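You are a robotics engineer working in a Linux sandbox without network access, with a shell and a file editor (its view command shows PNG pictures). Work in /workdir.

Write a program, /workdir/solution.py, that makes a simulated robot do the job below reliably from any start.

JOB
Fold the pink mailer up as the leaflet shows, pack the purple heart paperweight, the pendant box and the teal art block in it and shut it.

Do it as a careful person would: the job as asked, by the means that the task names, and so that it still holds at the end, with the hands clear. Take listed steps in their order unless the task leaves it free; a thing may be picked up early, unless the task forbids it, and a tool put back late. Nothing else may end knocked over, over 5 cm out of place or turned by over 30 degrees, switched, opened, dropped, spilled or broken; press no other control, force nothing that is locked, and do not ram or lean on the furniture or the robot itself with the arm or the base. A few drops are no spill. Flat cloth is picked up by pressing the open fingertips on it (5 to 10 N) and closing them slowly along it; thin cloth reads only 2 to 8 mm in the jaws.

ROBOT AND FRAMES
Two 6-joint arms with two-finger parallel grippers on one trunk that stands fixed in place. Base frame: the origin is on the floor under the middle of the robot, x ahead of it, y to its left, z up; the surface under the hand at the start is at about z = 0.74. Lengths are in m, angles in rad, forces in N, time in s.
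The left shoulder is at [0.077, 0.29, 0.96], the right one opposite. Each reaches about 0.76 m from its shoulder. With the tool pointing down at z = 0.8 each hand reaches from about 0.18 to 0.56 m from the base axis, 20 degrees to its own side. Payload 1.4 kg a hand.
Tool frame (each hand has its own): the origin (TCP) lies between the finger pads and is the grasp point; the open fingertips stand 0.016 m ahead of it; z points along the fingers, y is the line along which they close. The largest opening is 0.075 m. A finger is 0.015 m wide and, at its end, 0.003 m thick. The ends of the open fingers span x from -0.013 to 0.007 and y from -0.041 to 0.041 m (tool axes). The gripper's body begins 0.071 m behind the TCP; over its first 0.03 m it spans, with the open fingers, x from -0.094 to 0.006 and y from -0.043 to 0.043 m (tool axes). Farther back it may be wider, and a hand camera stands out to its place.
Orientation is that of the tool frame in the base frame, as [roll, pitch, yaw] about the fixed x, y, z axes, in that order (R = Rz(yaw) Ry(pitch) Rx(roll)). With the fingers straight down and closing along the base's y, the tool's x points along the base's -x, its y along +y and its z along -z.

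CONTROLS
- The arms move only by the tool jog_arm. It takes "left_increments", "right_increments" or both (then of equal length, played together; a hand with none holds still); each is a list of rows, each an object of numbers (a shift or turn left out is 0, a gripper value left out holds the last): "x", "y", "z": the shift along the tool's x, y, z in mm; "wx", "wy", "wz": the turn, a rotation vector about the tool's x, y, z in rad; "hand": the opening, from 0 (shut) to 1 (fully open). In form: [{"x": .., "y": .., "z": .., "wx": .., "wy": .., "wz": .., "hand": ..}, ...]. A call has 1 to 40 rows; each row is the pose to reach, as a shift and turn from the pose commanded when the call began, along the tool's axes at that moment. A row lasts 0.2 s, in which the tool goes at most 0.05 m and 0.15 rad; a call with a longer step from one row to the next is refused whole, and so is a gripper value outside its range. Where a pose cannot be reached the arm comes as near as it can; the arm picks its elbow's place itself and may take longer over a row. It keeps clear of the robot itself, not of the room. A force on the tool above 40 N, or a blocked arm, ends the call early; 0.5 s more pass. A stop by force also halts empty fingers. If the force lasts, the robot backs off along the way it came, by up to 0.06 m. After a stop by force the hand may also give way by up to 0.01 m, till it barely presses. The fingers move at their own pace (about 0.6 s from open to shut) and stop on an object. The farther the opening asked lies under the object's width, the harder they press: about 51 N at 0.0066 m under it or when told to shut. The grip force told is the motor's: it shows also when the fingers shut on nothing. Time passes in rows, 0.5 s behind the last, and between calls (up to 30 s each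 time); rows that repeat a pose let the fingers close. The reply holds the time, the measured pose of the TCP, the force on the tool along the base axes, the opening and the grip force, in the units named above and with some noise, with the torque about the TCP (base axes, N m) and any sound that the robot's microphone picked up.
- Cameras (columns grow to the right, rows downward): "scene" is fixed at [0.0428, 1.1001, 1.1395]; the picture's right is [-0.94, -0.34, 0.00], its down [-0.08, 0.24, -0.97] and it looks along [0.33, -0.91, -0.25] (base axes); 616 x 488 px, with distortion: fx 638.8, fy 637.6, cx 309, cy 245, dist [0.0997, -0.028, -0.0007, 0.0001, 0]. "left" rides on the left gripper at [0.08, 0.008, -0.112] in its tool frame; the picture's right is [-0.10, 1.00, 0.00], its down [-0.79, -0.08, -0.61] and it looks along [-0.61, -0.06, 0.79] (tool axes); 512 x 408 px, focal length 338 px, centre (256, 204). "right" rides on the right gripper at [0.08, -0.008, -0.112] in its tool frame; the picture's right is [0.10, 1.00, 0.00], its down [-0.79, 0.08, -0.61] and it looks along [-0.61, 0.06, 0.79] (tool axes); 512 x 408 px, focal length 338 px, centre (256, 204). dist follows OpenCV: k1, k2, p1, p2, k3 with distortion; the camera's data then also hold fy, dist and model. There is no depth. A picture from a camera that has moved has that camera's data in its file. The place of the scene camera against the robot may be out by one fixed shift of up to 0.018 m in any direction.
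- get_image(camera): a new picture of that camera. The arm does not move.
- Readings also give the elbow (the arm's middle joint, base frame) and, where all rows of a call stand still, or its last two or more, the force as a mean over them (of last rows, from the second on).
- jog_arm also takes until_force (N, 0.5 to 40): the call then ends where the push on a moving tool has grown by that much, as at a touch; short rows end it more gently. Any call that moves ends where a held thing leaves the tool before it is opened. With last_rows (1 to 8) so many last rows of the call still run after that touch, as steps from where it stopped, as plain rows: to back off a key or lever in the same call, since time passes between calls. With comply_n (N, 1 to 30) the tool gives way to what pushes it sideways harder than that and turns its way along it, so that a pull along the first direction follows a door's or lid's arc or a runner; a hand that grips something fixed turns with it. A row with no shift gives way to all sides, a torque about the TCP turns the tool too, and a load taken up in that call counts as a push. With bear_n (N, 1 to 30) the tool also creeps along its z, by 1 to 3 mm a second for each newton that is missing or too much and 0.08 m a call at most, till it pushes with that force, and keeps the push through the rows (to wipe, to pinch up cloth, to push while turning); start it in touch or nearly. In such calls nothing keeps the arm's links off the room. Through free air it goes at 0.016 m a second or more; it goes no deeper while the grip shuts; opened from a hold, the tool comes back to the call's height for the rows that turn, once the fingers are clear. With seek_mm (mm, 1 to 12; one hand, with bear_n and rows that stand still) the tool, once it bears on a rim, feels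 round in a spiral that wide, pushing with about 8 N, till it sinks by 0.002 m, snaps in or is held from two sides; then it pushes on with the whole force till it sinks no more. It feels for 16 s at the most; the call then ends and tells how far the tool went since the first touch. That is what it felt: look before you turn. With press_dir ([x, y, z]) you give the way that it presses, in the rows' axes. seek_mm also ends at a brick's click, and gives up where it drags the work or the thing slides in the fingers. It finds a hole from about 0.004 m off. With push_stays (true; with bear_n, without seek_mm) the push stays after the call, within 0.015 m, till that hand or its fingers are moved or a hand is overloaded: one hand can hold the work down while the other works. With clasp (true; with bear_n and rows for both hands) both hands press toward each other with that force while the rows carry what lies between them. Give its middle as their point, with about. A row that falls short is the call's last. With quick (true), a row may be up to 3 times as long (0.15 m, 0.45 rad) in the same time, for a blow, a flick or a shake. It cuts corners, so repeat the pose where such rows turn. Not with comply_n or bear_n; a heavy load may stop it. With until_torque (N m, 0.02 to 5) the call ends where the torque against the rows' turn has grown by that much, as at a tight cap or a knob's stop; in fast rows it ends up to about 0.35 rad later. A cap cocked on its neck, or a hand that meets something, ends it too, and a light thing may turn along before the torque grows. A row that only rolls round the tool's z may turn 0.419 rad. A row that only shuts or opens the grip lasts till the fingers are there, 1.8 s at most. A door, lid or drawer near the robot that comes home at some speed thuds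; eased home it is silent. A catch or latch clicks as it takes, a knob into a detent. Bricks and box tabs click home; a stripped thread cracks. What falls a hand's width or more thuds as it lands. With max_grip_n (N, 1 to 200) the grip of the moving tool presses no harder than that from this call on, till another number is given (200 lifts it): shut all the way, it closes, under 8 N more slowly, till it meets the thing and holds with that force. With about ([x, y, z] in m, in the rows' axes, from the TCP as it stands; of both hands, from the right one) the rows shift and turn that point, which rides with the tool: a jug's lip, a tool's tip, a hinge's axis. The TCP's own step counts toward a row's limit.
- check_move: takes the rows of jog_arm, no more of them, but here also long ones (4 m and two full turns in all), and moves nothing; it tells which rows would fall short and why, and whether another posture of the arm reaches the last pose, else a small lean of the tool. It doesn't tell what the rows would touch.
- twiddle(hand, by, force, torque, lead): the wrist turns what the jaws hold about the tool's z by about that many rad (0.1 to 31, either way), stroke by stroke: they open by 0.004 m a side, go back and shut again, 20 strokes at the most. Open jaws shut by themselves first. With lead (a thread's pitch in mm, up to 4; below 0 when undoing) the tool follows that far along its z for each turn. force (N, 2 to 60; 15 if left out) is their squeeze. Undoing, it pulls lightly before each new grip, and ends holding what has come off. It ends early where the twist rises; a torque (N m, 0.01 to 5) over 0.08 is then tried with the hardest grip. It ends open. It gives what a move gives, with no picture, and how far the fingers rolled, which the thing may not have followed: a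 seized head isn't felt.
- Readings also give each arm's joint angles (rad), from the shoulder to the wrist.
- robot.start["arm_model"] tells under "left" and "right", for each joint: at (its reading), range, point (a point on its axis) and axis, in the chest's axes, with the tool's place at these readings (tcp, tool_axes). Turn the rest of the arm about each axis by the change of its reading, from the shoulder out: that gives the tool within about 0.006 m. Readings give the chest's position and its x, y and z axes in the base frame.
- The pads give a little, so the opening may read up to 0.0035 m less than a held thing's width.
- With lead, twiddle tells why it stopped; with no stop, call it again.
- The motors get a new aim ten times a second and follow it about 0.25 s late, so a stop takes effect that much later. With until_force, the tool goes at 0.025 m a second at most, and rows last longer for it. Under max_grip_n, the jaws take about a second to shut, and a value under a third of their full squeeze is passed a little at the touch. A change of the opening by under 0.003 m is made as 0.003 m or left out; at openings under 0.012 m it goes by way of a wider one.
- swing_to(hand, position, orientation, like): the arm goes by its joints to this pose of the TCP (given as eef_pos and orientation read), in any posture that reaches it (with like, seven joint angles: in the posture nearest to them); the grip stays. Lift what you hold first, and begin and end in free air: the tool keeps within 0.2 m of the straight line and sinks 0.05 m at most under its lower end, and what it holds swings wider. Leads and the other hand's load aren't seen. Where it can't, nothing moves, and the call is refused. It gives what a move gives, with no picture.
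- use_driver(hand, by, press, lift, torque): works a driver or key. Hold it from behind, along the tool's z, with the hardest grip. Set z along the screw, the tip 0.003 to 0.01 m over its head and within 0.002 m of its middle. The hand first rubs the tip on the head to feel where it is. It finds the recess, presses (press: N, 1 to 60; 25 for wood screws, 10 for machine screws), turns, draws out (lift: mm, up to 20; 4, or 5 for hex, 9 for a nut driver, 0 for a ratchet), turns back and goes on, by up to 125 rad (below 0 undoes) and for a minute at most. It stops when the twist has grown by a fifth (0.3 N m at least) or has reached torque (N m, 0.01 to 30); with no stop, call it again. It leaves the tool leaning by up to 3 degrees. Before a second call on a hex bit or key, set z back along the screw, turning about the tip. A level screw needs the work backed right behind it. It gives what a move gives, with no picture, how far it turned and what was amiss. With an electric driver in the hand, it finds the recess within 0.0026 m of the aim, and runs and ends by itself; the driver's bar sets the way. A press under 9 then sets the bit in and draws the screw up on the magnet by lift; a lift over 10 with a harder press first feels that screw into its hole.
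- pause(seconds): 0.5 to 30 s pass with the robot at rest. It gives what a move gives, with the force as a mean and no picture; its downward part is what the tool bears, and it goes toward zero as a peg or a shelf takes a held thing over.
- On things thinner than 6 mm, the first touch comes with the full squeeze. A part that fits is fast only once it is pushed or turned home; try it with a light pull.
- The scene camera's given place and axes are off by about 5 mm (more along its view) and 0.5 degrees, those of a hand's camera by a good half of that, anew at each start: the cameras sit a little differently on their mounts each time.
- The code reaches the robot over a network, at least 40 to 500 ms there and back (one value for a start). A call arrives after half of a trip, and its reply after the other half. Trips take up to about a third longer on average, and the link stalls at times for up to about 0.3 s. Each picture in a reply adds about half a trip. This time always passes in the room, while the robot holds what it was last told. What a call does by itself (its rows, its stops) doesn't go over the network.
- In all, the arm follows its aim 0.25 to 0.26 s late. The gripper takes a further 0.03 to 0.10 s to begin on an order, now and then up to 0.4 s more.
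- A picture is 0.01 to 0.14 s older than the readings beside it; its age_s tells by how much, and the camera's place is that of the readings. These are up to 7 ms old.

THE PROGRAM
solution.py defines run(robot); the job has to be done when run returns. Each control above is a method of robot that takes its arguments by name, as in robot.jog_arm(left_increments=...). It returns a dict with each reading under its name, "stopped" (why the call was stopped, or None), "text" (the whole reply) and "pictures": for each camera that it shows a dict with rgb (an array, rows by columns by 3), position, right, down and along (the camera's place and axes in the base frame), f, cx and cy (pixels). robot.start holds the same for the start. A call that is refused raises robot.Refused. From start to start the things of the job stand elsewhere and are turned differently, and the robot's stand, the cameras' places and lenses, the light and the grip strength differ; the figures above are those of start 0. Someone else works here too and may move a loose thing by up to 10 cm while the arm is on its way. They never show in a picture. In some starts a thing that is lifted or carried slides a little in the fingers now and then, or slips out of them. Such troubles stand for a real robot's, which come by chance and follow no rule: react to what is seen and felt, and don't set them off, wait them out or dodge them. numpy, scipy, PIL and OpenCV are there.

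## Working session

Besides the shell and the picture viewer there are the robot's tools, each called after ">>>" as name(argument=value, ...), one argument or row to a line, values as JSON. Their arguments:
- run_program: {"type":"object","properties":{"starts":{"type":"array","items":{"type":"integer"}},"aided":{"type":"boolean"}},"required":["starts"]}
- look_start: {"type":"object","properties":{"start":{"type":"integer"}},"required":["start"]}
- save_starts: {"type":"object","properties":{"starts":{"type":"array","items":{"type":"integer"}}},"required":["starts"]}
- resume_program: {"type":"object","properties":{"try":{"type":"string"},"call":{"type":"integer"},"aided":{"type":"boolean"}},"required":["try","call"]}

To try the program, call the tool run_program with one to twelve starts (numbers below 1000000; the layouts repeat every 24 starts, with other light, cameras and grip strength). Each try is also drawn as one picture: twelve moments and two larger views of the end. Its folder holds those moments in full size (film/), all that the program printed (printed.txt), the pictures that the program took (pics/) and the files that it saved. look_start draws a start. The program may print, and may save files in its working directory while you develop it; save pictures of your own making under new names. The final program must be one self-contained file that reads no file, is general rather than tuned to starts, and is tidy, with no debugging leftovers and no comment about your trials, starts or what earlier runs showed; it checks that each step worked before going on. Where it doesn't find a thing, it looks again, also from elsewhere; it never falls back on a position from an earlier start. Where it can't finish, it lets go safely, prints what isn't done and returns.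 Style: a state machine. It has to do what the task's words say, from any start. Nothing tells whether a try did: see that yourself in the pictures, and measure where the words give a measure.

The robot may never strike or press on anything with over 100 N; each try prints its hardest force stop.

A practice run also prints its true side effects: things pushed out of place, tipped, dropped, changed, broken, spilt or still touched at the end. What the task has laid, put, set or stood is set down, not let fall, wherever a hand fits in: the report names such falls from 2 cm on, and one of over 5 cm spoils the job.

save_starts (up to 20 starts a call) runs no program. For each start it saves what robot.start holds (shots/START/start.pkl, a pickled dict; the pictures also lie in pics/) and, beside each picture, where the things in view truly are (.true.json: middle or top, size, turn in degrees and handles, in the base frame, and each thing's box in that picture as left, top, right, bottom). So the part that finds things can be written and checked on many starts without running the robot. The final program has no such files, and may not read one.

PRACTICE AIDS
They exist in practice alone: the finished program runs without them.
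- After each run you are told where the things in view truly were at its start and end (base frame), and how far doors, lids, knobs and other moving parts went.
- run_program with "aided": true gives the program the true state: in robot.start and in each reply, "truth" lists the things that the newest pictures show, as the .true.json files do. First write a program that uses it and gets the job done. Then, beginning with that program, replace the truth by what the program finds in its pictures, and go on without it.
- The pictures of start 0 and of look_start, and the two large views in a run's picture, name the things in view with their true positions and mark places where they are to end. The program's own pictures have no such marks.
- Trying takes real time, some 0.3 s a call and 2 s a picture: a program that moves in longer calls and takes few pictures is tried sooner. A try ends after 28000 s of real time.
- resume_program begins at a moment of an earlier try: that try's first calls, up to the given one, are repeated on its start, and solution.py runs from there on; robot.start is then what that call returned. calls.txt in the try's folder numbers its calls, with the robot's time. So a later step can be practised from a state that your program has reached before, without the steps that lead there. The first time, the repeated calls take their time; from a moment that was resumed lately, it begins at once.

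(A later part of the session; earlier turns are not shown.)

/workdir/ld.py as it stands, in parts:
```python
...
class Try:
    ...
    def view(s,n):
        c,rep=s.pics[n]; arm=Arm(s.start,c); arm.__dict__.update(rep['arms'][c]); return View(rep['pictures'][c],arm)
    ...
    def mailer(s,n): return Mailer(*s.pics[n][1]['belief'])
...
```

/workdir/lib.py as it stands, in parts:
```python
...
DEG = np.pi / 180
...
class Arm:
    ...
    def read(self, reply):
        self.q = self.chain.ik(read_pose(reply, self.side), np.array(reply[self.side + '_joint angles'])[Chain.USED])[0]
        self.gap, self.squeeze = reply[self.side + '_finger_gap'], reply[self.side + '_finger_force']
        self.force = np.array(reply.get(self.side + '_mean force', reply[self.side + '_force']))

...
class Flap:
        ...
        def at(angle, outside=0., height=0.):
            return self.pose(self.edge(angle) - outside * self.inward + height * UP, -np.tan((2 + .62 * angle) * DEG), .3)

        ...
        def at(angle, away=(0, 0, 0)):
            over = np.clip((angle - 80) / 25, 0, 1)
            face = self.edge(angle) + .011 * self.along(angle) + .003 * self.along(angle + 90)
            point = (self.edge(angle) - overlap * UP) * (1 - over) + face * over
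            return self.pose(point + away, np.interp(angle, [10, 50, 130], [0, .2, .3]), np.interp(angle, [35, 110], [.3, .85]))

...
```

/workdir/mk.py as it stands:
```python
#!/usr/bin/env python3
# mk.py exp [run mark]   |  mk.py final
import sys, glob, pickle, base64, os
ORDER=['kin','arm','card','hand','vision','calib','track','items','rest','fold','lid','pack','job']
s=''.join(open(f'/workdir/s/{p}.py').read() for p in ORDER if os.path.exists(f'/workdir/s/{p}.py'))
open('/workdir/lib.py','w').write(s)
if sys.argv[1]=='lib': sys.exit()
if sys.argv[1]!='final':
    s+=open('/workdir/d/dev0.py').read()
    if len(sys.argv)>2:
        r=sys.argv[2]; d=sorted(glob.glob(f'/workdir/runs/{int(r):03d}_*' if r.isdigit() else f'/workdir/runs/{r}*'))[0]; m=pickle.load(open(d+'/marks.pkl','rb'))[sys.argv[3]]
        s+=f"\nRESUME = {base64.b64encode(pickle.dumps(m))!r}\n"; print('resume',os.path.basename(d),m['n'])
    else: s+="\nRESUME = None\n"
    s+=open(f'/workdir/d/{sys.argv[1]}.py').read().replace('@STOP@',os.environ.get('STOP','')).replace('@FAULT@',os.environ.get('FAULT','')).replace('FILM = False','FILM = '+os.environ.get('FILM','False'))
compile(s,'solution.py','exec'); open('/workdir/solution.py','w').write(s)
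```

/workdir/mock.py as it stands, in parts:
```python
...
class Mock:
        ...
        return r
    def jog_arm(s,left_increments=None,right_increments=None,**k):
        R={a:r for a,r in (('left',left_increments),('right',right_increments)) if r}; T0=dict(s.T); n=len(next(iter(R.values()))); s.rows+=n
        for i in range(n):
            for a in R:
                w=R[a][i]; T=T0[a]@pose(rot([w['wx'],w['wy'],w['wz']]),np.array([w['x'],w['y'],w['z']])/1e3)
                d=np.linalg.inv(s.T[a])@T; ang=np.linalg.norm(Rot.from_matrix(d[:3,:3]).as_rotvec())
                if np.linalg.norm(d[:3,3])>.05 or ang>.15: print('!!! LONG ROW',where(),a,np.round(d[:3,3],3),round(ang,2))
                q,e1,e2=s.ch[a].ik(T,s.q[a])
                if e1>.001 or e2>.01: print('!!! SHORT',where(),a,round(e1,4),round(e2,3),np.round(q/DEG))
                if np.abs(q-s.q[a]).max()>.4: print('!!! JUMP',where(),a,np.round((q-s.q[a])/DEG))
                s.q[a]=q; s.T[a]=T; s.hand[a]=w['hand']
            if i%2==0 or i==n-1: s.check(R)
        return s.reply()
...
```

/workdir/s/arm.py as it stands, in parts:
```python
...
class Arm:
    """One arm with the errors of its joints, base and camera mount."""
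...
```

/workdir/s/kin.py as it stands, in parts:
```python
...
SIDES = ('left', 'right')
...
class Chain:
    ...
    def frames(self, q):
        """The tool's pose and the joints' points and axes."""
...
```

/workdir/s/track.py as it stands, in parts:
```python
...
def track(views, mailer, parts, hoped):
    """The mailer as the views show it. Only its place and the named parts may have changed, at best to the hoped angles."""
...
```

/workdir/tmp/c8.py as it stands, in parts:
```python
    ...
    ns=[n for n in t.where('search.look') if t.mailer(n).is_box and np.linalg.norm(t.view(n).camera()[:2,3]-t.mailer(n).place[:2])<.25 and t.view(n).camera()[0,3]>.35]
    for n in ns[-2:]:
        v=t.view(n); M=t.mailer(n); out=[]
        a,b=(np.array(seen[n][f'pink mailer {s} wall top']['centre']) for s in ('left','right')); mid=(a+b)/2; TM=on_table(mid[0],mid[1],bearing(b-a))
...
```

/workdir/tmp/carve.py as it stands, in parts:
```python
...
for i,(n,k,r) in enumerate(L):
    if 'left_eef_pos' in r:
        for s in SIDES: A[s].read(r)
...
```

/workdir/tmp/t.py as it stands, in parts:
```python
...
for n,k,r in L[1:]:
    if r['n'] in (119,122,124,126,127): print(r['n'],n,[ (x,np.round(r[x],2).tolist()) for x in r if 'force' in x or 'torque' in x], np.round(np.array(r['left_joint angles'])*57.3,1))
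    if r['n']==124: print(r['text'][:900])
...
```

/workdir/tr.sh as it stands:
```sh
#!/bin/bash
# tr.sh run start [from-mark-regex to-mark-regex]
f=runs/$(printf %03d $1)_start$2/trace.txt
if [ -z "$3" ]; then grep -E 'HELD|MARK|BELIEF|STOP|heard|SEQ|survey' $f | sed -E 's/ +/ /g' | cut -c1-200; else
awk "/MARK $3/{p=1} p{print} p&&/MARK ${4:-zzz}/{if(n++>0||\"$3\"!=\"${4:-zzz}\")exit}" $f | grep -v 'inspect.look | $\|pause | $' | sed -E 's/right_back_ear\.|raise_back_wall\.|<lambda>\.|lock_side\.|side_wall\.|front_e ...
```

View /workdir/tmp/m1.png

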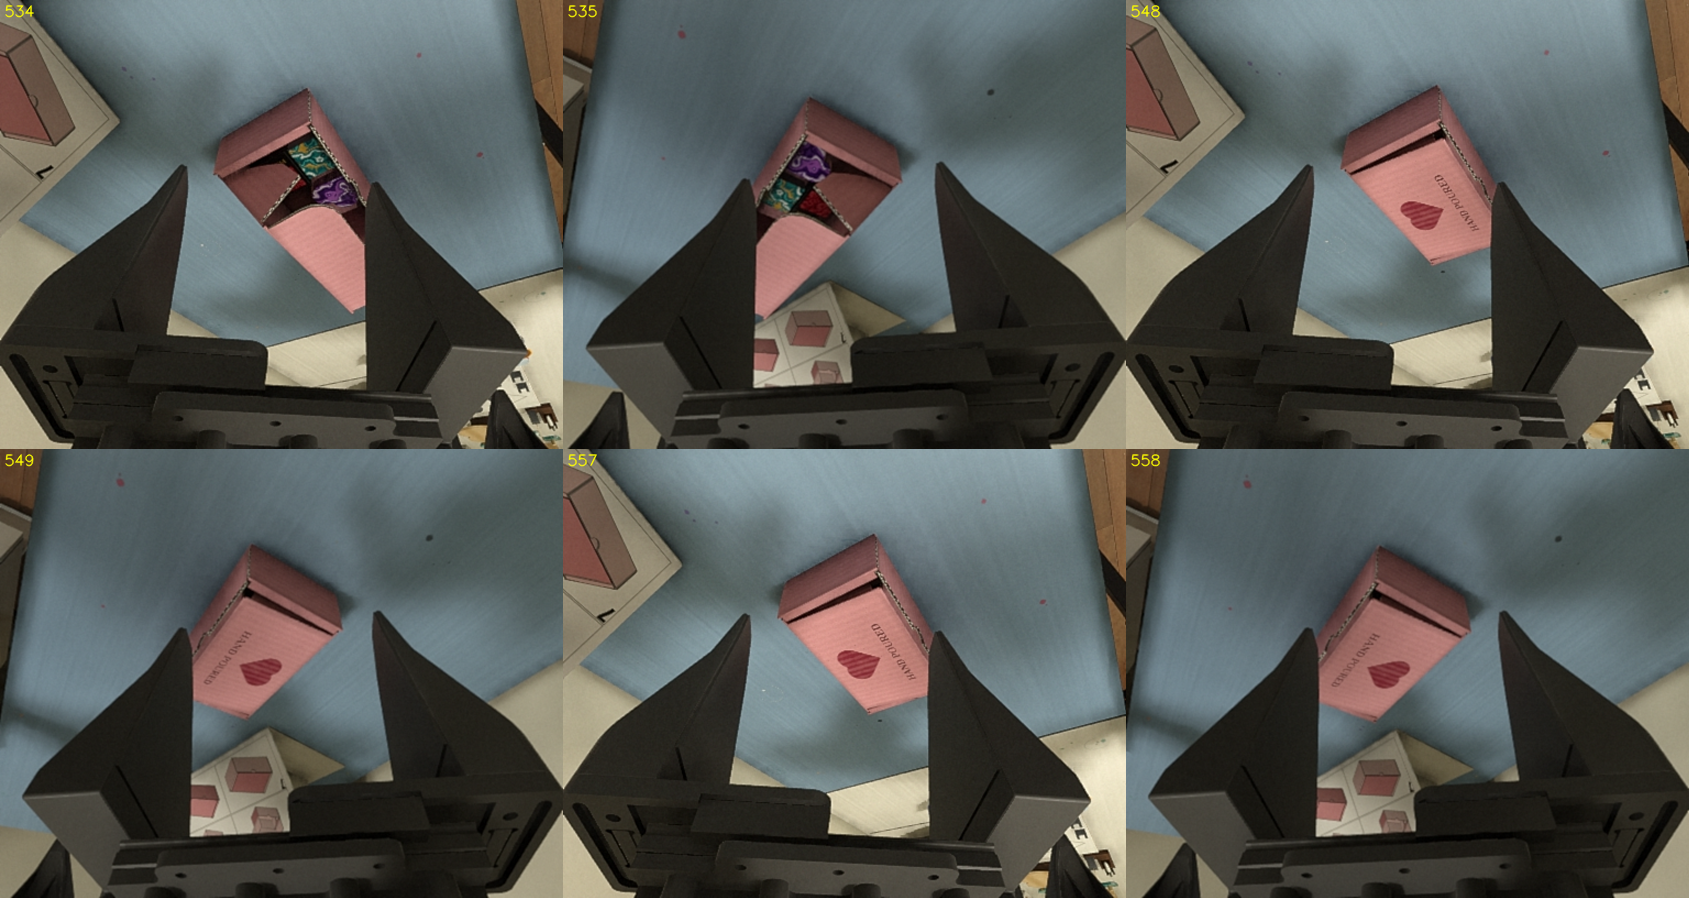

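```bash
cd /workdir && W=190 ./tr.sh 91 341 pack_three_things2 right_wing1 | cut -c1-200 | grep -E "carry|set_down|BELIEF|HELD|MARK" | grep -v "pick"; echo;  W=190 ./tr.sh 91 337 pack_three_things1 right_wing1 | cut -c1-200 | grep -E "carry|set_down|BELIEF|HELD|MARK|stroke" | grep -vE "pick|renew|swing" | head -90
```

```text
MARK pack_three_things2 381
 # HELD pend tilt 45 corr [-0.7 4. 1.7]
 392 722 pack_next.pack.carry pend=(416, -29, 826, 1.0, 0) | |l [21 9 80] d[-3 -2 0] g53.2/40 F2
 393 723 pack_next.pack.carry pend=(432, -32, 776, 1.0, 1) | |l [23 26 30] d[-1 0 1] g53.2/40 F2
 394 725 pack.carry._dsd.set_down pend=(431, -32, 756, 1.0, 1) | |l [23 25 10] d[-1 -1 1] g53.2/40 F1
 395 726 pack.carry._dsd.set_down pend=(437, -32, 752, 1.0, 1) | |l [23 32 6] d[-1 -1 1] g53.2/40 F1
 396 728 _dsd.set_down.release.grip purp=(395, 17, 751, -45.0, 0) pend=(437, -34, 751, 1.0, 0) | M=415,-10,-90,t0 |l [24 33 6] d[0 0 1] g62.1/0 F1
 397 729 carry._dsd.set_down.release | |l [25 12 25] d[ 1 0 -2] g62.1/0 F2
 398 731 carry._dsd.set_down.release | |l [ 26 -45 81] d[ 2 0 -1] g62.1/0 F2
 # HELD placed {'purp': [-27, -20, 11, 0], 'pend': [24, 22, 11, 0]}
 399 732 pack_next.pack.carry.grip | |l [ 25 -46 81] d[ 1 -1 -2] g75.1/0 F0
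 # BELIEF [409. -8. -90.] topL=81 innerL=98 tip=0 [[384, 48, -2, 'P'], None, [407, -369, -11]] cpu 1
MARK find_things_to_pack3 404
 # BELIEF [411. -9. -90.] topL=81 innerL=98 tip=0 [[395, 26, 1, 'P'], [434, -32, -89, 'P'], [407, -369, -11]] cpu 1
MARK pack_three_things3 414
 # HELD teal tilt 20 corr [ 1.2 -0.2 -1.3]
 425 767 pack_next.pack.carry teal=(398, -35, 827, -90.0, 1) | |r [ 26 -15 82] d[-1 1 2] g44.0/42 F3
 426 769 pack_next.pack.carry teal=(392, -38, 776, -90.0, 0) | |r [ 27 -21 30] d[ 0 -1 1] g44.0/42 F1
 427 770 pack.carry._dsd.set_down teal=(393, -37, 767, -90.0, 0) | STOP stopped in row 6 (right hand): the force on the tool changed by as much as was asked; the commanded pose now lies on t
 428 771 _dsd.set_down.renew.swing | 
 429 772 _dsd.set_down.renew.swing | |r [ 28 -19 22] d[0 0 0] g44.0/42 F3
 430 773 pack.carry._dsd.set_down teal=(388, -38, 775, -90.0, 0) | |r [ 27 -25 30] d[ 0 0 -1] g44.0/42 F3
 431 775 pack.carry._dsd.set_down teal=(388, -37, 756, -90.0, 0) | |r [ 26 -26 10] d[-1 0 1] g44.0/42 F0
 432 776 pack.carry._dsd.set_down teal=(389, -37, 751, -90.0, 0) | |r [ 28 -23 6] d[ 1 -2 1] g44.0/41 F2
 433 778 _dsd.set_down.release.grip | |r [ 28 -23 6] d[ 1 -2 1] g52.1/0 F1
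 434 779 carry._dsd.set_down.release | |r [ 26 -31 32] d[-1 1 -1] g52.1/0 F2
 435 780 carry._dsd.set_down.release | |r [ 28 -61 105] d[ 1 -1 -3] g52.1/0 F1
 # HELD placed {'purp': [-27, -20, 11, 0], 'pend': [24, 22, 11, 0], 'teal': [27, -26, 11, 0]}
 436 782 pack_next.pack.carry.grip | |r [ 26 -59 107] d[-1 0 -1] g75.1/0 F1
 # BELIEF [409. -9. -90.] topL=81 innerL=98 tip=0 [[395, 26, 1, 'P'], [434, -32, -89, 'P'], None] cpu 1
MARK find_things_to_pack4 441
 # BELIEF [410. -8. -90.] topL=81 innerL=98 tip=0 [[394, 21, 2, 'P'], [433, -32, -89, 'P'], [386, -30, 0, 'P']] cpu 1
MARK right_wing1 451

MARK pack_three_things1 362
 # HELD purp tilt 24 corr [-0.7 0.1 0.7]
 373 684 pack_next.pack.carry purp=(405, 213, 748, -134.0, 0) | STOP stopped in row 15 (left hand): the held thing left the tool; the commanded pose is now the measured one
 # BELIEF [433. 1. -94.] front=86 topR=81 innerR=99 front earL=101 back earL=86 innerL=94 tip=0 [None, [598, 218, 17], [409, -369, -12]] cpu 1
MARK find_things_to_pack2 385
 # BELIEF [434. 1. -94.] front=86 topR=81 innerR=99 front earL=101 back earL=86 innerL=94 tip=0 [[410, 212, -88], [598, 220, 17], [409, -369, -12]] cpu 1
MARK pack_three_things2 395
 # HELD purp tilt 24 corr [-0. 1.3 1.2]
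 406 728 pack_next.pack.carry purp=(415, 23, 827, -49.0, 1) | |l [-31 -17 82] d[1 0 2] g46.9/40 F2
 407 730 pack_next.pack.carry purp=(416, 23, 777, -49.0, 0) | |l [-31 -17 32] d[1 0 3] g46.9/40 F1
 408 731 pack.carry._dsd.set_down purp=(416, 24, 756, -49.0, 0) | |l [-32 -16 11] d[0 1 2] g46.9/40 F0
 409 732 pack.carry._dsd.set_down purp=(416, 24, 752, -49.0, 0) | |l [-32 -16 7] d[0 1 2] g46.9/40 F1
 410 734 _dsd.set_down.release.grip | |l [-32 -15 6] d[0 2 1] g54.9/0 F0
 411 735 carry._dsd.set_down.release | |l [-30 -27 32] d[ 2 2 -1] g54.9/0 F2
 412 736 carry._dsd.set_down.release | |l [-32 -62 104] d[ 0 0 -1] g54.9/0 F2
 # HELD placed {'purp': [-25, -18, 12, 0]}
 413 738 pack_next.pack.carry.grip | |l [-32 -61 105] d[ 0 1 -1] g74.9/0 F1
 # BELIEF [433. 1. -93.] front=86 topR=81 innerR=99 front earL=101 back earL=86 innerL=94 tip=0 [None, [598, 220, -164], [409, -369, -12]] cpu 1
MARK find_things_to_pack3 418
 # BELIEF [433. 1. -93.] front=86 topR=81 innerR=99 front earL=101 back earL=86 innerL=94 tip=0 [[422, 36, -2, 'P'], [599, 220, 17], [409, -369, -12]] cpu 1
MARK pack_three_things3 428
 # HELD pend tilt 45 corr [-0.7 2.4 1. ]
 439 774 pack_next.pack.carry pend=(429, -26, 825, 176.0, 1) | |l [24 10 81] d[ 0 -1 1] g53.1/40 F2
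 440 776 pack_next.pack.carry pend=(442, -27, 771, 176.0, 4) | |l [22 24 28] d[-2 -2 -1] g53.1/40 F2
 441 778 pack.carry._dsd.set_down pend=(444, -27, 752, 176.0, 4) | |l [23 26 10] d[-1 0 1] g53.1/40 F2
 442 779 pack.carry._dsd.set_down purp=(424, 23, 751, -50.0, 0) pend=(452, -29, 753, 176.0, 5) | M=439,-4,-95,t0 |l [24 34 10] d[0 1 5] g53.1/40 F7
 443 780 _dsd.set_down.release.grip pend=(452, -30, 751, 176.0, 0) | M=439,-5,-95,t0 |l [24 34 8] d[0 1 3] g62.1/0 F3
 444 781 carry._dsd.set_down.release purp=(419, 26, 751, -50.0, 0) | |l [25 12 25] d[ 1 0 -1] g62.1/0 F3
 445 783 carry._dsd.set_down.release | |l [ 26 -44 81] d[ 2 1 -1] g62.1/0 F2
 # HELD placed {'purp': [-29, -23, 11, 0], 'pend': [24, 15, 11, 0]}
 446 784 pack_next.pack.carry.grip | |l [ 26 -45 81] d[ 2 0 -1] g75.0/0 F1
 # BELIEF [441. -1. -95.] front=86 topR=81 innerR=99 front earL=101 back earL=86 innerL=94 tip=0 [[422, 36, -2, 'P'], None, [409, -369, -12]] cpu 1
MARK find_things_to_pack4 451
 # BELIEF [442. -2. -94.] front=86 topR=81 innerR=99 front earL=101 back earL=86 innerL=94 tip=0 [[425, 37, 1, 'P'], [454, -25, 86, 'P'], [409, -369, -12]] cpu 1
MARK slide_mailer2 461
 462 804 carry_home.hold_front_wall.pinch | |r [ 84 -57 88] d[1 0 2] g34.7/0 F1
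 463 806 carry_home.hold_front_wall.pinch | |r [ 45 -56 41] d[ 0 -2 1] g34.7/0 F2
 464 807 carry_home.hold_front_wall.pinch.grip purp=(421, 26, 752, -50.0, 3) pend=(456, -29, 754, 176.0, 3) | M=441,-5,-94,t3 |r [ 45 -54 41] d[0 0 1] g2.6/59 F1
 465 808 carry_home.hold_front_wall purp=(422, 27, 751, -50.0, 0) pend=(456, -28, 751, 176.0, 0) | M=441,-4,-94,t0 |r [ 45 -50 42] d[0 1 2] g2.6/59 F2
 466 810 carry_home purp=(399, 22, 753, -46.0, 1) pend=(438, -30, 753, 180.0, 1) | M=421,-7,-90,t1 |r [ 53 -68 42] d[-4 9 2] g2.6/59 F3
 467 811 carry_home.free | M=420,-7,-90,t1 |r [ 53 -70 42] d[ 0 -2 0] g2.6/59 F3
 468 812 carry_home.free.grip purp=(399, 22, 751, -46.0, 0) pend=(437, -31, 751, 180.0, 0) | M=420,-8,-91,t0 |r [ 52 -70 42] d[-1 -1 0] g22.6/0 F1
 469 813 carry_home.free | |r [ 98 -68 92] d[ 0 -1 -2] g22.6/0 F1
 # BELIEF [421. -4. -90.] topR=81 innerR=99 front earL=101 back earL=86 innerL=94 tip=0 [[425, 37, 1, 'P'], [454, -25, 86, 'P'], [409, -369, -12]] cpu 1
MARK pack_three_things4 473
 # HELD teal tilt 20 corr [-1.6 0.3 1.9]
 484 836 pack_next.pack.carry teal=(403, -34, 821, 90.0, 2) | |r [ 26 -14 81] d[-1 2 1] g44.0/40 F2
 485 838 pack_next.pack.carry teal=(397, -37, 772, 90.0, 2) | |r [ 28 -21 32] d[ 1 -1 3] g44.0/40 F1
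 486 839 pack.carry._dsd.set_down teal=(398, -36, 766, 90.0, 2) | STOP stopped in row 5 (right hand): the force on the tool changed by as much as was asked; the commanded pose now lies on th
 489 842 pack.carry._dsd.set_down teal=(394, -37, 768, 90.0, 2) | |r [ 28 -25 29] d[ 1 0 -2] g44.0/40 F1
 490 844 pack.carry._dsd.set_down teal=(394, -37, 766, 90.0, 3) | STOP stopped in row 5 (right hand): the force on the tool changed by as much as was asked; the commanded pose now lies on th
 493 846 pack.carry._dsd.set_down teal=(391, -36, 770, 90.0, 3) | M=419,-8,-91,t0 |r [ 27 -27 30] d[ 0 3 -1] g44.0/40 F3
 494 848 pack.carry._dsd.set_down purp=(397, 22, 751, -46.0, 0) pend=(435, -30, 751, 179.0, 0) teal=(391, -37, 766, 90.0, 3) | M=418,-8,-91,t0 STOP stopped in row 6 (right hand): the force o
 497 851 pack.carry._dsd.set_down purp=(392, 22, 751, -47.0, 0) pend=(430, -30, 751, 179.0, 0) teal=(385, -36, 769, 90.0, 3) | M=413,-8,-91,t0 |r [ 27 -33 29] d[ 0 2 -2] g44.0/40 F1
 498 852 pack.carry._dsd.set_down teal=(385, -36, 766, 90.0, 3) | STOP stopped in row 5 (right hand): the force on the tool changed by as much as was asked; the commanded pose now lies on th
 501 855 _dsd.set_down.release.grip teal=(386, -36, 759, 89.0, 22) | |r [ 28 -33 26] d[0 0 0] g52.0/0 F0
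 502 857 carry._dsd.set_down.release | |r [ 26 -42 52] d[-1 1 -2] g52.0/0 F1
 503 858 carry._dsd.set_down.release | |r [ 26 -71 128] d[-2 0 -1] g52.0/0 F1
 # HELD placed {'purp': [-30, -22, 11, 0], 'pend': [22, 17, 11, 0], 'teal': [28, -27, 19, 22]}
 504 859 pack_next.pack.carry.grip | |r [ 26 -70 130] d[-2 1 1] g75.0/0 F1
 # BELIEF [413. -5. -91.] topR=81 innerR=99 front earL=101 back earL=86 innerL=94 tip=0 [[425, 37, 1, 'P'], [454, -25, 86, 'P'], None] cpu 1
MARK find_things_to_pack5 509
 # BELIEF [414. -4. -91.] topR=81 innerR=99 front earL=101 back earL=86 innerL=94 tip=0 [[397, 34, 4, 'P'], [435, -28, 174, 'P'], [387, -20, 18, 'P']] cpu 1
MARK pack_three_things5 519
 523 882 pack_next.slide.stroke | |r [ 17 -27 30] d[0 0 5] g0.0/45 F2
 524 883 pack_next.slide.stroke | |r [ 17 -26 28] d[1 0 9] g0.0/45 F25
 525 885 pack_next.slide.stroke purp=(402, 23, 751, -47.0, 0) pend=(448, -28, 751, 178.0, 0) teal=(404, -32, 759, 88.0, 22) | M=431,-5,-92,t0 |r [14 -8 28] d[-2 4 9] g0.0/45 F19
 526 887 pack_next.slide.stroke | |r [ 17 -41 152] d[0 1 0] g0.0/45 F1
 # BELIEF [432. -2. -92.] topR=81 innerR=99 front earL=101 back earL=86 innerL=94 tip=0 [[397, 34, 4, 'P'], [435, -28, 174, 'P'], None] cpu 1
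MARK find_things_to_pack6 531
 # BELIEF [431. -1. -92.] topR=81 innerR=99 front earL=101 back earL=86 innerL=94 tip=0 [[407, 30, 3, 'P'], [449, -26, 178, 'P'], [401, -20, -6, 'P']] cpu 1
MARK pack_three_things6 541
 545 911 pack_next.slide.stroke | |l [-30 -25 26] d[0 1 1] g0.0/46 F2
 546 912 pack_next.slide.stroke | |l [-30 -25 21] d[1 1 2] g0.0/44 F9
 547 913 pack_next.slide.stroke purp=(417, 22, 751, -46.0, 0) | |l [-30 -10 21] d[1 5 2] g0.0/45 F6
 548 915 pack_next.slide.stroke | |l [-30 -44 152] d[1 1 0] g0.0/45 F1
 # BELIEF [432. -2. -92.] topR=81 innerR=99 front earL=101 back earL=86 innerL=94 tip=0 [None, [449, -26, 178, 'P'], [401, -20, -6, 'P']] cpu 1
MARK find_things_to_pack7 553
 # BELIEF [433. -2. -92.] topR=81 innerR=99 front earL=101 back earL=86 innerL=94 tip=0 [[422, 28, 6, 'P'], [449, -26, 180, 'P'], [401, -20, -3, 'P']] cpu 1
MARK pack_three_things7 563
 567 939 pack_next.slide.stroke | |r [ 20 -31 27] d[1 0 2] g0.0/32 F3
 568 940 pack_next.slide.stroke | |r [ 20 -30 27] d[1 1 8] g0.0/32 F22
 569 942 pack_next.slide.stroke purp=(424, 26, 751, -40.0, 0) pend=(466, -20, 751, -178.0, 0) teal=(421, -28, 758, 92.0, 21) | tR=81 M=437,-1,-88,t0 |r [ 17 -14 26] d[-3 4 7] g0.0/32 F16
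 570 944 pack_next.slide.stroke | |r [ 19 -47 152] d[-1 1 -1] g0.0/32 F1
 # BELIEF [438. 2. -87.] topR=81 innerR=99 front earL=101 back earL=86 innerL=94 tip=0 [[422, 28, 6, 'P'], [449, -26, 180, 'P'], None] cpu 1
MARK find_things_to_pack8 575
 # BELIEF [439. 2. -88.] topR=81 innerR=99 front earL=101 back earL=86 innerL=94 tip=0 [[428, 33, 12, 'P'], [467, -16, 88, 'P'], [421, -14, 8, 'P']] cpu 1
MARK slide_mailer3 585
 586 964 carry_home.hold_front_wall.pinch | |l [-84 -51 89] d[-1 0 3] g35.0/0 F1
 587 966 carry_home.hold_front_wall.pinch | |l [-45 -53 41] d[ 0 -2 1] g35.0/0 F2
```

```bash
cd /workdir && W=190 ./tr.sh 91 339 move_pendant1 move_pendant2 | cut -c1-220 | grep -vE "withdraw|search" | head -30; ./py - <<'E'
import re
s=open('tmp/c8.py').read()
s=s.replace("for n in ns[-2:]:\n        v=t.view(n); M=t.mailer(n); out=[]","for n in ns[-2:]:\n        v=t.view(n); M=t.mailer(n); out=[]; M0=M; M=track([t.view(a) for a in ns[-2:]],M,(),{}); print(np.round((M.place-M0.place)/[.001,.001,DEG],1),end=' ')")
open('tmp/c9.py','w').write(s)
E
./py mk.py lib; ./py tmp/c9.py 91; sed -n '/^def track/,$p' s/track.py
```

```text
MARK move_pendant1 93
 94 104 reach_for.park.swing.swing | 
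 95 106 reach_for.park.swing.swing | 
 96 107 set_aside.reach_for.swing.swing | 
 97 108 set_aside.reach_for | |l [-273 101 70] d[-1 -1 2] g74.7/0 F1
 98 0 set_aside.reach_for.look | 
 99 110 set_aside.carry._dpick.pick | |l [-247 119 5] d[ 0 -1 1] g74.7/0 F2
 100 0 carry._dpick.pick.look | 
 101 112 set_aside.carry._dpick.pick | |l [-247 119 2] d[ 0 -2 1] g74.6/0 F10
 102 114 set_aside.carry._dpick.pick | |l [-247 119 2] d[ 0 -1 -2] g74.7/0 F1
 103 116 carry._dpick.pick.grip | |l [-247 120 4] d[0 0 0] g53.0/40 F0
 # HELD pend tilt 24 corr [ 0. -0. -0.]
 104 119 set_aside.carry pend=(657, 291, 800, 178.0, 4) | |l [-255 261 24] d[ 0 -9 -4] g53.0/40 F1
 105 120 set_aside.carry pend=(670, 291, 831, 178.0, 10) | STOP stopped in row 2 (left hand): the arm was blocked; the commanded pose is now the measured one
 106 121 set_aside.carry.renew.swing pend=(647, 291, 804, 178.0, 5) | 
 107 122 set_aside.carry.renew.swing pend=(624, 291, 778, 178.0, 1) | |l [-255 254 15] d[ 0 0 -1] g53.0/39 F1
 108 125 set_aside.carry purp=(550, 237, 748, -143.0, 0) pend=(442, 276, 748, 122.0, 0) | |l [-239 191 72] d[ 8 71 44] g53.2/40 F33
 109 126 set_aside.carry._dsd.set_down pend=(454, 276, 748, 122.0, 1) | STOP stopped in row 1 (left hand): the force on the tool passed its limit at 48 N (the readings are from after the sto
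 110 126 _dsd.set_down.renew.swing pend=(483, 278, 764, 122.0, 4) | 
 111 127 _dsd.set_down.renew.swing pend=(516, 279, 786, 121.0, 9) | |l [-239 186 69] d[-1 -4 -5] g53.0/39 F1
 112 130 set_aside.carry._dsd.set_down pend=(486, 292, 775, 123.0, 4) | |l [-250 118 30] d[0 1 2] g53.0/40 F1
 113 132 set_aside.carry._dsd.set_down pend=(485, 292, 754, 123.0, 4) | |l [-250 117 8] d[1 0 2] g53.0/39 F1
 114 133 set_aside.carry._dsd.set_down pend=(485, 292, 750, 123.0, 4) | |l [-251 117 4] d[0 0 2] g53.0/39 F2
 115 135 _dsd.set_down.release.grip pend=(485, 292, 748, 123.0, 0) | |l [-250 117 2] d[ 1 -1 0] g75.0/0 F0
 116 136 carry._dsd.set_down.release | |l [-262 111 27] d[-1 0 -2] g75.0/0 F1
 117 138 carry._dsd.set_down.release | |l [-289 91 101] d[-2 0 -1] g75.0/0 F1
 125 148 inspect.rest | |r [218 -16 214] d[ 1 -1 -1] g75.0/0 F2
 126 151 inspect.rest | |l [-113 -28 215] d[-1 -2 0] g75.0/0 F2
 # BELIEF [365. 44. -92.] tip=0 [[560, 231, -94], None, [436, -194, 128]] cpu 2
MARK find_things_to_pack2 128
[-0.4 -0.3 -0.2] 91 336 454 l purp err[11 -6] x-51..-3 y-40  | pend err[2 7] x2..50 y1  | teal err[1 1] x2..52 y-47 
[-0.4 -0.3 -0.2] 91 336 457 r purp err[ 5 -7] x-58..-10 y-42  | pend err[-1  0] x-5..51 y0  | teal err[-7  0] x-5..42 y-47 
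[0. 0. 0.] 91 337 577 l purp err[-4  3] x-54..-4 y-34  | pend err[ 1 -2] x-7..48 y-5  | teal err[ 6 -3] x9..58 y-45 
[0. 0. 0.] 91 337 580 r purp err[-9  3] x-59..-10 y-33  | pend err[-1 -1] x-11..48 y3  | teal err[-13  -1] x-10..39 y-43 
[1.8 1.2 0.5] 91 338 429 l purp err[-3 -7] x-54..-6 y-42  | pend err[2 0] x-2..53 y3  | teal err[0 0] x1..48 y-44 
[1.8 1.2 0.5] 91 338 432 r purp err[-6 -7] x-58..-9 y-42  | pend err[0 1] x-5..53 y3  | teal err[-5 -1] x-4..43 y-44 
[0. 0. 0.] 91 339 569 l purp err[-3  4] x-54..-5 y-39  | pend err[-1  6] x-2..46 y4  | teal err[-1  1] x2..51 y-43 
[0. 0. 0.] 91 339 572 r purp err[-7  3] x-58..-9 y-39  | pend err[1 0] x-6..53 y2  | teal err[-5  1] x-1..45 y-41 
[1.1 0.4 0. ] 91 341 443 l purp err[-3  4] x-54..-5 y-41  | pend err[1 0] x-5..52 y-2  | teal err[0 2] x3..51 y-48 CROWD
[1.1 0.4 0. ] 91 341 446 r purp err[-8  4] x-58..-9 y-41  | pend err[ 0 -1] x-5..51 y-1  | teal err[-6  1] x-2..43 y-48 
[ 1.  -0.7 -0.2] 91 343 385 l purp err[10 -7] x-53..-4 y-45  | pend err[ 1 -1] x-4..54 y2  | teal err[0 2] x-1..53 y-47 
[ 1.  -0.7 -0.2] 91 343 388 r purp err[ 6 -7] x-57..-9 y-45  | pend err[ 0 -1] x-4..52 y3  | teal err[-3 -1] x-2..48 y-48 
[1.3 0.8 0. ] 91 346 414 l purp err[10  3] x-53..-5 y-39  | pend err[0 6] x-0..46 y3  | teal err[ 6 -1] x8..55 y-45 
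[1.3 0.8 0. ] 91 346 417 r purp err[4 3] x-61..-12 y-38  | pend err[-1  0] x-8..51 y1  | teal err[-5 -2] x-3..46 y-46 
[ 0.8 -0.   0.2] 91 348 507 l purp err[-3  3] x-53..-4 y-39  | pend err[ 1 -1] x-4..55 y0  | teal err[ 1 -2] x3..50 y-45 
[ 0.8 -0.   0.2] 91 348 510 r purp err[-8  3] x-58..-9 y-39  | pend err[-1  1] x-4..51 y5  | teal err[-6 -1] x-4..43 y-44 
[ 0.7 -0.6  0.2] 91 350 456 l purp err[12 -6] x-54..-4 y-41  | pend err[3 1] x-2..53 y6  | teal err[-2  1] x-7..53 y-49 CROWD
[ 0.7 -0.6  0.2] 91 350 459 r purp err[ 4 -7] x-62..-14 y-42  | pend err[0 1] x-6..50 y5  | teal err[-4 -1] x-4..46 y-46 
[ 0.3 -0.3 -0.3] 91 351 418 l purp err[11 -7] x-51..-3 y-41  | pend err[0 6] x1..47 y6  | teal err[1 0] x2..51 y-43 
[ 0.3 -0.3 -0.3] 91 351 421 r purp err[ 6 -8] x-57..-8 y-42  | pend err[-2  0] x-6..51 y4  | teal err[-7  0] x-4..41 y-42 
def track(views, mailer, parts, hoped):
    """The mailer as the views show it. Only its place and the named parts may have changed, at best to the hoped angles."""
    coarse, fine = ([Sketch(view, shrink) for view in views] for shrink in (4, 2))
    loose = sorted({name for part in parts for name in SHAPES[part][0]})
    bends = [{name: 1.5} for name in loose] + [step for step in SWAYS if set(step) <= set(loose)]
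    before = dict(zip(('x', 'y', 'yaw'), mailer.place / [.001, .001, DEG]), tipped=mailer.tipped, **mailer.angles)

    def as_mailer(state):
        return Mailer([state['x'] / 1000, state['y'] / 1000, state['yaw'] * DEG], {name: state[name] for name in CREASES}, max(state['tipped'], 0))

    def fit(guess):
        def scorer(sketches):
            return lambda state: match(sketches, as_mailer(state)) - 120 * sum(min(abs(state[name] - guess[name]) / 25, 1) for name in loose)

        score, state = scorer(coarse), guess
        for jumps in JUMPS:
            state = max((moved(state, jump) for jump in jumps), key=score)
        for sizes in ((16, 8, 4, 2), (8, 4, 2)):
            state = climb(score, state, SLIDES, sizes)
            for part in parts:
                state = max([state] + [state | shape for shape in SHAPES[part]], key=score)
        return as_mailer(climb(scorer(fine), state, SLIDES + bends, (4, 2, 1, 1, .5)))

    guesses = [before | hoped] + [before] * bool(hoped) + [before | hoped | {'back': 42, 'tipped': 42}] * ('tipped' in parts)
    return max(map(fit, guesses), key=lambda found: match(fine, found))
```

```bash
cd /workdir && ./py - <<'E'
from ld import *
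np.set_printoptions(precision=3,suppress=True,linewidth=200)
t=Try(91,339)
for n,k,rep in t.log[1:]:
    if 103<=rep['n']<=109:
        a=rep['arms']['left'] if 'arms' in rep else None
        print(rep['n'],n,rep['where'][-30:],np.array(rep['left_joint angles']),np.array(rep['left_eef_pos']),np.array(rep['left_force']), len(k.get('left_increments',[])))
        if rep['n'] in (104,105,108): print(rep['text'][:400].replace('\n',' | ')); print([ (round(r['x']),round(r['y']),round(r['z']),round(r['wx'],2),round(r['wy'],2),round(r['wz'],2)) for r in k['left_increments']])
arm=Arm(t.start,'left'); print(arm.chain.range)
E
sed -n '/^class Arm/,/^class Rig/p' s/arm.py
```

```text
103 jog_arm carry._dpick.pick.grip [-0.037  0.798  0.     1.632  0.56   1.201 -1.002] [0.488 0.29  0.755] [ 0.  -0.1  0.5] 2
104 jog_arm set_aside.carry [ 0.009  1.403  0.     0.37   1.045  1.55  -0.026] [0.626 0.293 0.771] [ 0.9 -0.9 -0.7] 12
clock: 118.9 | left_eef_pos: [0.6264, 0.2926, 0.7712] | left_orientation: [-3.129, 0.321, 3.105] | left_force: [0.9, -0.9, -0.7] | left_wrist_torque: [0.0, 0.05, -0.03] | left_finger_gap: 0.053 | left_finger_force: 39.5 | left_joint angles: [0.009, 1.403, 0.0, 0.37, 1.045, 1.55, -0.026] | left_elbow: [0.34, 0.2971, 1.0039] | right_eef_pos: [0.2582, -0.364, 0.9784] | right_orientation: [-3.14, 0.042, -3.113] | right_for
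[(0, 0, 0, 0.0, 0.0, 0.0), (-5, -1, -11, -0.0, -0.0, 0.0), (-9, -1, -22, -0.0, -0.0, 0.0), (-17, 13, -19, -0.04, 0.0, -0.1), (-25, 27, -17, -0.09, 0.0, -0.2), (-34, 41, -14, -0.13, 0.0, -0.3), (-42, 55, -11, -0.18, 0.0, -0.39), (-50, 69, -9, -0.22, 0.0, -0.49), (-58, 83, -6, -0.27, 0.0, -0.59), (-66, 97, -4, -0.31, 0.01, -0.69), (-75, 111, -1, -0.36, 0.01, -0.79), (-81, 123, 1, -0.4, 0.01, -0.89)]
105 jog_arm set_aside.carry [ 0.009  1.442  0.     0.312  1.091  1.548 -0.026] [0.622 0.292 0.766] [ 1.4 -0.8  0. ] 2
clock: 120.5 | left_eef_pos: [0.622, 0.2925, 0.7664] | left_orientation: [-3.128, 0.299, 3.105] | left_force: [1.4, -0.8, 0.0] | left_wrist_torque: [0.03, 0.06, 0.01] | left_finger_gap: 0.053 | left_finger_force: 39.1 | left_joint angles: [0.009, 1.442, 0.0, 0.312, 1.091, 1.548, -0.026] | left_elbow: [0.342, 0.2969, 0.9941] | right_eef_pos: [0.2583, -0.364, 0.9783] | right_orientation: [-3.14, 0.042, -3.113] | right_fo
[(0, 0, 0, 0.0, 0.0, -0.0), (0, 0, 2, 0.0, 0.0, -0.0)]
106 swing_to set_aside.carry.renew.swing [ 0.009  1.428  0.     0.344  1.077  1.548 -0.026] [0.621 0.293 0.765] [-0.7  0.6 -0.1] 0
107 swing_to set_aside.carry.renew.swing [ 0.009  1.428  0.     0.34   1.077  1.548 -0.026] [0.622 0.293 0.766] [ 0.9  0.  -1. ] 0
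108 jog_arm set_aside.carry [-0.037  0.71   0.     1.595  0.435  1.141 -0.997] [0.547 0.282 0.81 ] [ 0.1 -1.  33.4] 10
clock: 124.8 | left_eef_pos: [0.5475, 0.2824, 0.8102] | left_orientation: [2.997, 0.564, 2.051] | left_force: [0.1, -1.0, 33.4] | left_wrist_torque: [0.24, -0.2, 0.31] | left_finger_gap: 0.0532 | left_finger_force: 39.8 | left_joint angles: [-0.037, 0.71, 0.0, 1.595, 0.435, 1.141, -0.997] | left_elbow: [0.2519, 0.307, 1.16] | right_eef_pos: [0.2583, -0.364, 0.9783] | right_orientation: [-3.14, 0.042, -3.113] | right_fo
[(0, 0, 0, 0.0, 0.0, 0.0), (14, -1, -5, 0.04, -0.01, 0.1), (28, -2, -11, 0.08, -0.01, 0.2), (41, -3, -17, 0.13, -0.02, 0.3), (55, -4, -22, 0.17, -0.02, 0.4), (69, -4, -28, 0.21, -0.03, 0.5), (83, -5, -34, 0.25, -0.03, 0.6), (96, -6, -40, 0.29, -0.04, 0.7), (110, -7, -45, 0.33, -0.04, 0.79), (124, -8, -51, 0.38, -0.05, 0.89)]
109 jog_arm set_aside.carry._dsd.set_down [-0.038  0.693  0.     1.6    0.401  1.117 -1.012] [0.556 0.28  0.82 ] [-0.6 -0.1  0.2] 6
[[-2.583  3.019]
 [-1.536  2.059]
 [ 0.035  3.054]
 [-1.536  1.536]
 [ 0.035  3.107]
 [-2.059  2.059]]
class Arm:
    """One arm with the errors of its joints, base and camera mount."""
    SAG = np.array([0, .04, .03, .58, .7, 0]) * DEG
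    MASS = np.array([1.25, .85, .46, .35, .55])
    STIFFNESS = np.array([300., 280., 200., 16., 14., 9.])
    SPREAD = np.r_[np.array([.5, .5, .6, 4, 1.8, 1.8]) * DEG,
                   [.7 * DEG, .7 * DEG, .3 * DEG], [.012, .018, .005],
                   [.5 * DEG] * 3, [.0035] * 3]

    def __init__(self, start, side):
        self.side = side
        self.chain = Chain(start, side)
        self.error = np.zeros(18)
        self.cast = colour_cast(start['pictures'][side])
        self.q = self.chain.at.copy()
        self.aim_q = self.q.copy()
        self.aim = read_pose(start, side)
        self.hand = 1.
        self.read(start)
        self.goal = self.tool()

    def read(self, reply):
        self.q = self.chain.ik(read_pose(reply, self.side), np.array(reply[self.side + '_joint angles'])[Chain.USED])[0]
        self.gap, self.squeeze = reply[self.side + '_finger_gap'], reply[self.side + '_finger_force']
        self.force = np.array(reply.get(self.side + '_mean force', reply[self.side + '_force']))

    def sag(self, q):
        T, points, axes = self.chain.frames(q)
        centres = np.vstack([(points[1:5] + points[2:]) / 2, apply(T, [-.044, 0, -.095])])
        torque = np.zeros(6)
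        for j in range(1, 5):
            lever = self.MASS[j - 1:] @ (centres[j - 1:] - points[j])
            torque[j] = 9.81 * (axes[j, 1] * lever[0] - axes[j, 0] * lever[1])
        return self.SAG * torque

    def base(self, error):
        shoulder = self.chain.point[1]
        R = rot(error[6:9])
        return pose(R, shoulder - R @ shoulder + error[9:12])

    def tool(self, q=None, error=None, sag=None):
        """True pose of the tool at these joint readings."""
        q = self.q if q is None else q
        error = self.error if error is None else error
        sag = self.sag(q) if sag is None else sag
        return self.base(error) @ self.chain.fk(q + error[:6] + sag)

    def mount(self, error=None):
        error = self.error if error is None else error
        return MOUNT[self.side] @ pose(rot(error[12:15]), error[15:18])

    def solve(self, goal, q=None):
        """Joint readings at which the tool truly has this pose, and by how much (m) it falls short."""
        q = self.aim_q if q is None else q
        shift = self.error[:6] + self.sag(q)
        for _ in range(2):
            q = self.chain.ik(inv(self.base(self.error)) @ goal, q, shift)[0]
            shift = self.error[:6] + self.sag(q)
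        got = self.tool(q)
        return q, np.linalg.norm(got[:3, 3] - goal[:3, 3]) + .1 * np.linalg.norm(rotvec(got[:3, :3].T @ goal[:3, :3]))

    def give(self, q, push):
        """How far the joints give way when the fingertips push with this force."""
        T, points, axes = self.chain.frames(q)
        return np.cross(axes, apply(T, [0, 0, .016]) - points) @ push * (1 / self.STIFFNESS + self.SAG)

    def loaded(self):
        """True pose of the tool, with what the links give under the present push."""
        return self.tool(self.q + (self.q - self.aim_q) * self.SAG * self.STIFFNESS)


class Rig:
```

```bash
cd /workdir && cat > tmp/e1.py <<'E'
from ld import *
np.set_printoptions(precision=2,suppress=True,linewidth=200)
rows=[]
for r in (84,85,87,90,91):
  for d in sorted(glob.glob(f'runs/{r:03d}_start*')):
    k=int(d.split('start')[1]); t=Try(r,k); best={}
    for n,kk,rep in t.log[1:]:
        if n=='get_image': continue
        for s in SIDES:
            e=rep[s+'_joint angles'][3]
            if e<.85 and (s not in best or e<best[s][0]): best[s]=(e,rep['n'],rep['where'][-26:],rep['stopped'] and rep['stopped'][-60:-40])
    for s,b in best.items(): rows.append((b[0],r,k,s[0])+b[1:])
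for row in sorted(rows)[:30]: print(row)
c=Arm(t.start,'left').chain
for e in np.arange(0,.8,.08):
    q=c.at.copy(); q[2]=e; T,p,a=c.frames(q); print(round(e,2),round(np.linalg.norm(np.cross(p[3]-p[1],a[1])),4),end=' | ')
E
./py tmp/e1.py; sed -n '/^class Chain/,$p' s/kin.py
```

```text
(0.307, 91, 348, 'l', 108, 'set_aside.carry', None)
(0.312, 91, 339, 'l', 105, 'set_aside.carry', ' arm was blocked; th')
(0.33, 85, 23, 'l', 363, 'pack.reach_for.swing.swing', None)
(0.4, 84, 21, 'l', 349, 'pack.reach_for.swing.swing', None)
(0.422, 87, 203, 'l', 579, 'pack.carry', None)
(0.459, 87, 127, 'l', 17, 'calibrate.tour.swing.swing', None)
(0.497, 87, 23, 'l', 497, 'withdraw.rise.swing.swing', None)
(0.499, 91, 343, 'l', 17, 'calibrate.tour.swing.swing', None)
(0.536, 87, 233, 'l', 464, 'withdraw.rise.swing.swing', None)
(0.557, 91, 350, 'l', 17, 'calibrate.tour.swing.swing', None)
(0.567, 91, 336, 'l', 103, 'et_aside.carry._dpick.pick', None)
(0.572, 87, 214, 'l', 17, 'calibrate.tour.swing.swing', None)
(0.581, 85, 128, 'r', 147, 'withdraw.rise.swing.swing', None)
(0.588, 90, 309, 'l', 341, 'pack.reach_for.swing.swing', None)
(0.59, 90, 220, 'l', 17, 'calibrate.tour.swing.swing', None)
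(0.593, 87, 220, 'l', 17, 'calibrate.tour.swing.swing', None)
(0.597, 90, 203, 'l', 17, 'calibrate.tour.swing.swing', None)
(0.604, 84, 101, 'l', 389, 'pack.reach_for.swing.swing', None)
(0.609, 91, 346, 'l', 17, 'calibrate.tour.swing.swing', None)
(0.611, 85, 127, 'l', 17, 'calibrate.tour.swing.swing', None)
(0.62, 87, 229, 'l', 384, 'et_aside.carry._dpick.pick', None)
(0.644, 91, 351, 'l', 17, 'calibrate.tour.swing.swing', None)
(0.648, 85, 128, 'l', 379, 'pack.reach_for.swing.swing', None)
(0.649, 84, 19, 'l', 354, 'pack.reach_for.swing.swing', None)
(0.653, 84, 20, 'l', 326, 'et_aside.carry._dpick.pick', None)
(0.667, 90, 306, 'l', 17, 'calibrate.tour.swing.swing', None)
(0.679, 85, 120, 'l', 139, 'et_aside.carry._dpick.pick', None)
(0.679, 85, 122, 'r', 34, 'calibrate.tour.swing.swing', None)
(0.686, 84, 22, 'l', 17, 'calibrate.tour.swing.swing', None)
(0.686, 84, 101, 'r', 32, 'calibrate.tour.swing.swing', None)
0.0 0.5124 | 0.08 0.5145 | 0.16 0.5157 | 0.24 0.5161 | 0.32 0.5157 | 0.4 0.5145 | 0.48 0.5124 | 0.56 0.5096 | 0.64 0.5059 | 0.72 0.5014 | class Chain:
    """Kinematics of one arm in the base frame."""
    USED = [0, 1, 3, 4, 5, 6]

    def __init__(self, start, side):
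        m = start['arm_model'][side]
        chest = pose(np.array(start['chest axes']).T, start['chest position'])
        self.at = np.array(m['at'])[self.USED]
        self.range = np.array(m['range'])[self.USED]
        self.point = apply(chest, np.array(m['point'])[self.USED])
        self.axis = np.array([unit(chest[:3, :3] @ m['axis'][i]) for i in self.USED])
        axes = Rot.from_matrix(np.array(m['tool_axes']).T).as_matrix()
        self.tool = chest @ pose(axes, m['tcp'])

    def frames(self, q):
        """The tool's pose and the joints' points and axes."""
        T, points, axes = np.eye(4), [], []
        for p, a, d in zip(self.point, self.axis, q - self.at):
            points.append(T[:3, :3] @ p + T[:3, 3])
            axes.append(T[:3, :3] @ a)
            T = T @ hinge(p, a, d)
        return T @ self.tool, np.array(points), np.array(axes)

    def fk(self, q):
        return self.frames(q)[0]

    def jacobian(self, q):
        T, points, axes = self.frames(q)
        return T, np.vstack([np.cross(axes, T[:3, 3] - points).T, axes.T])

    def ik(self, goal, q, shift=0.):
        """Joints nearest to the goal, and what is left of the way (m, rad)."""
        q = np.array(q, float)
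        weight = np.array([1, 1, 1, .2, .2, .2])
        for _ in range(40):
            T, J = self.jacobian(q + shift)
            e = np.r_[goal[:3, 3] - T[:3, 3], rotvec(goal[:3, :3] @ T[:3, :3].T)]
            if np.abs(e).max() < 2e-5:
                break
            J = J * weight[:, None]
            step = np.linalg.solve(J.T @ J + 1e-5 * np.eye(6), J.T @ (e * weight))
            new = np.clip(q + step * min(1, .4 / np.abs(step).max()), *self.range.T)
            if np.abs(new - q).max() < 1e-6:
                break
            q = new
        return q, np.linalg.norm(e[:3]), np.linalg.norm(e[3:])
```

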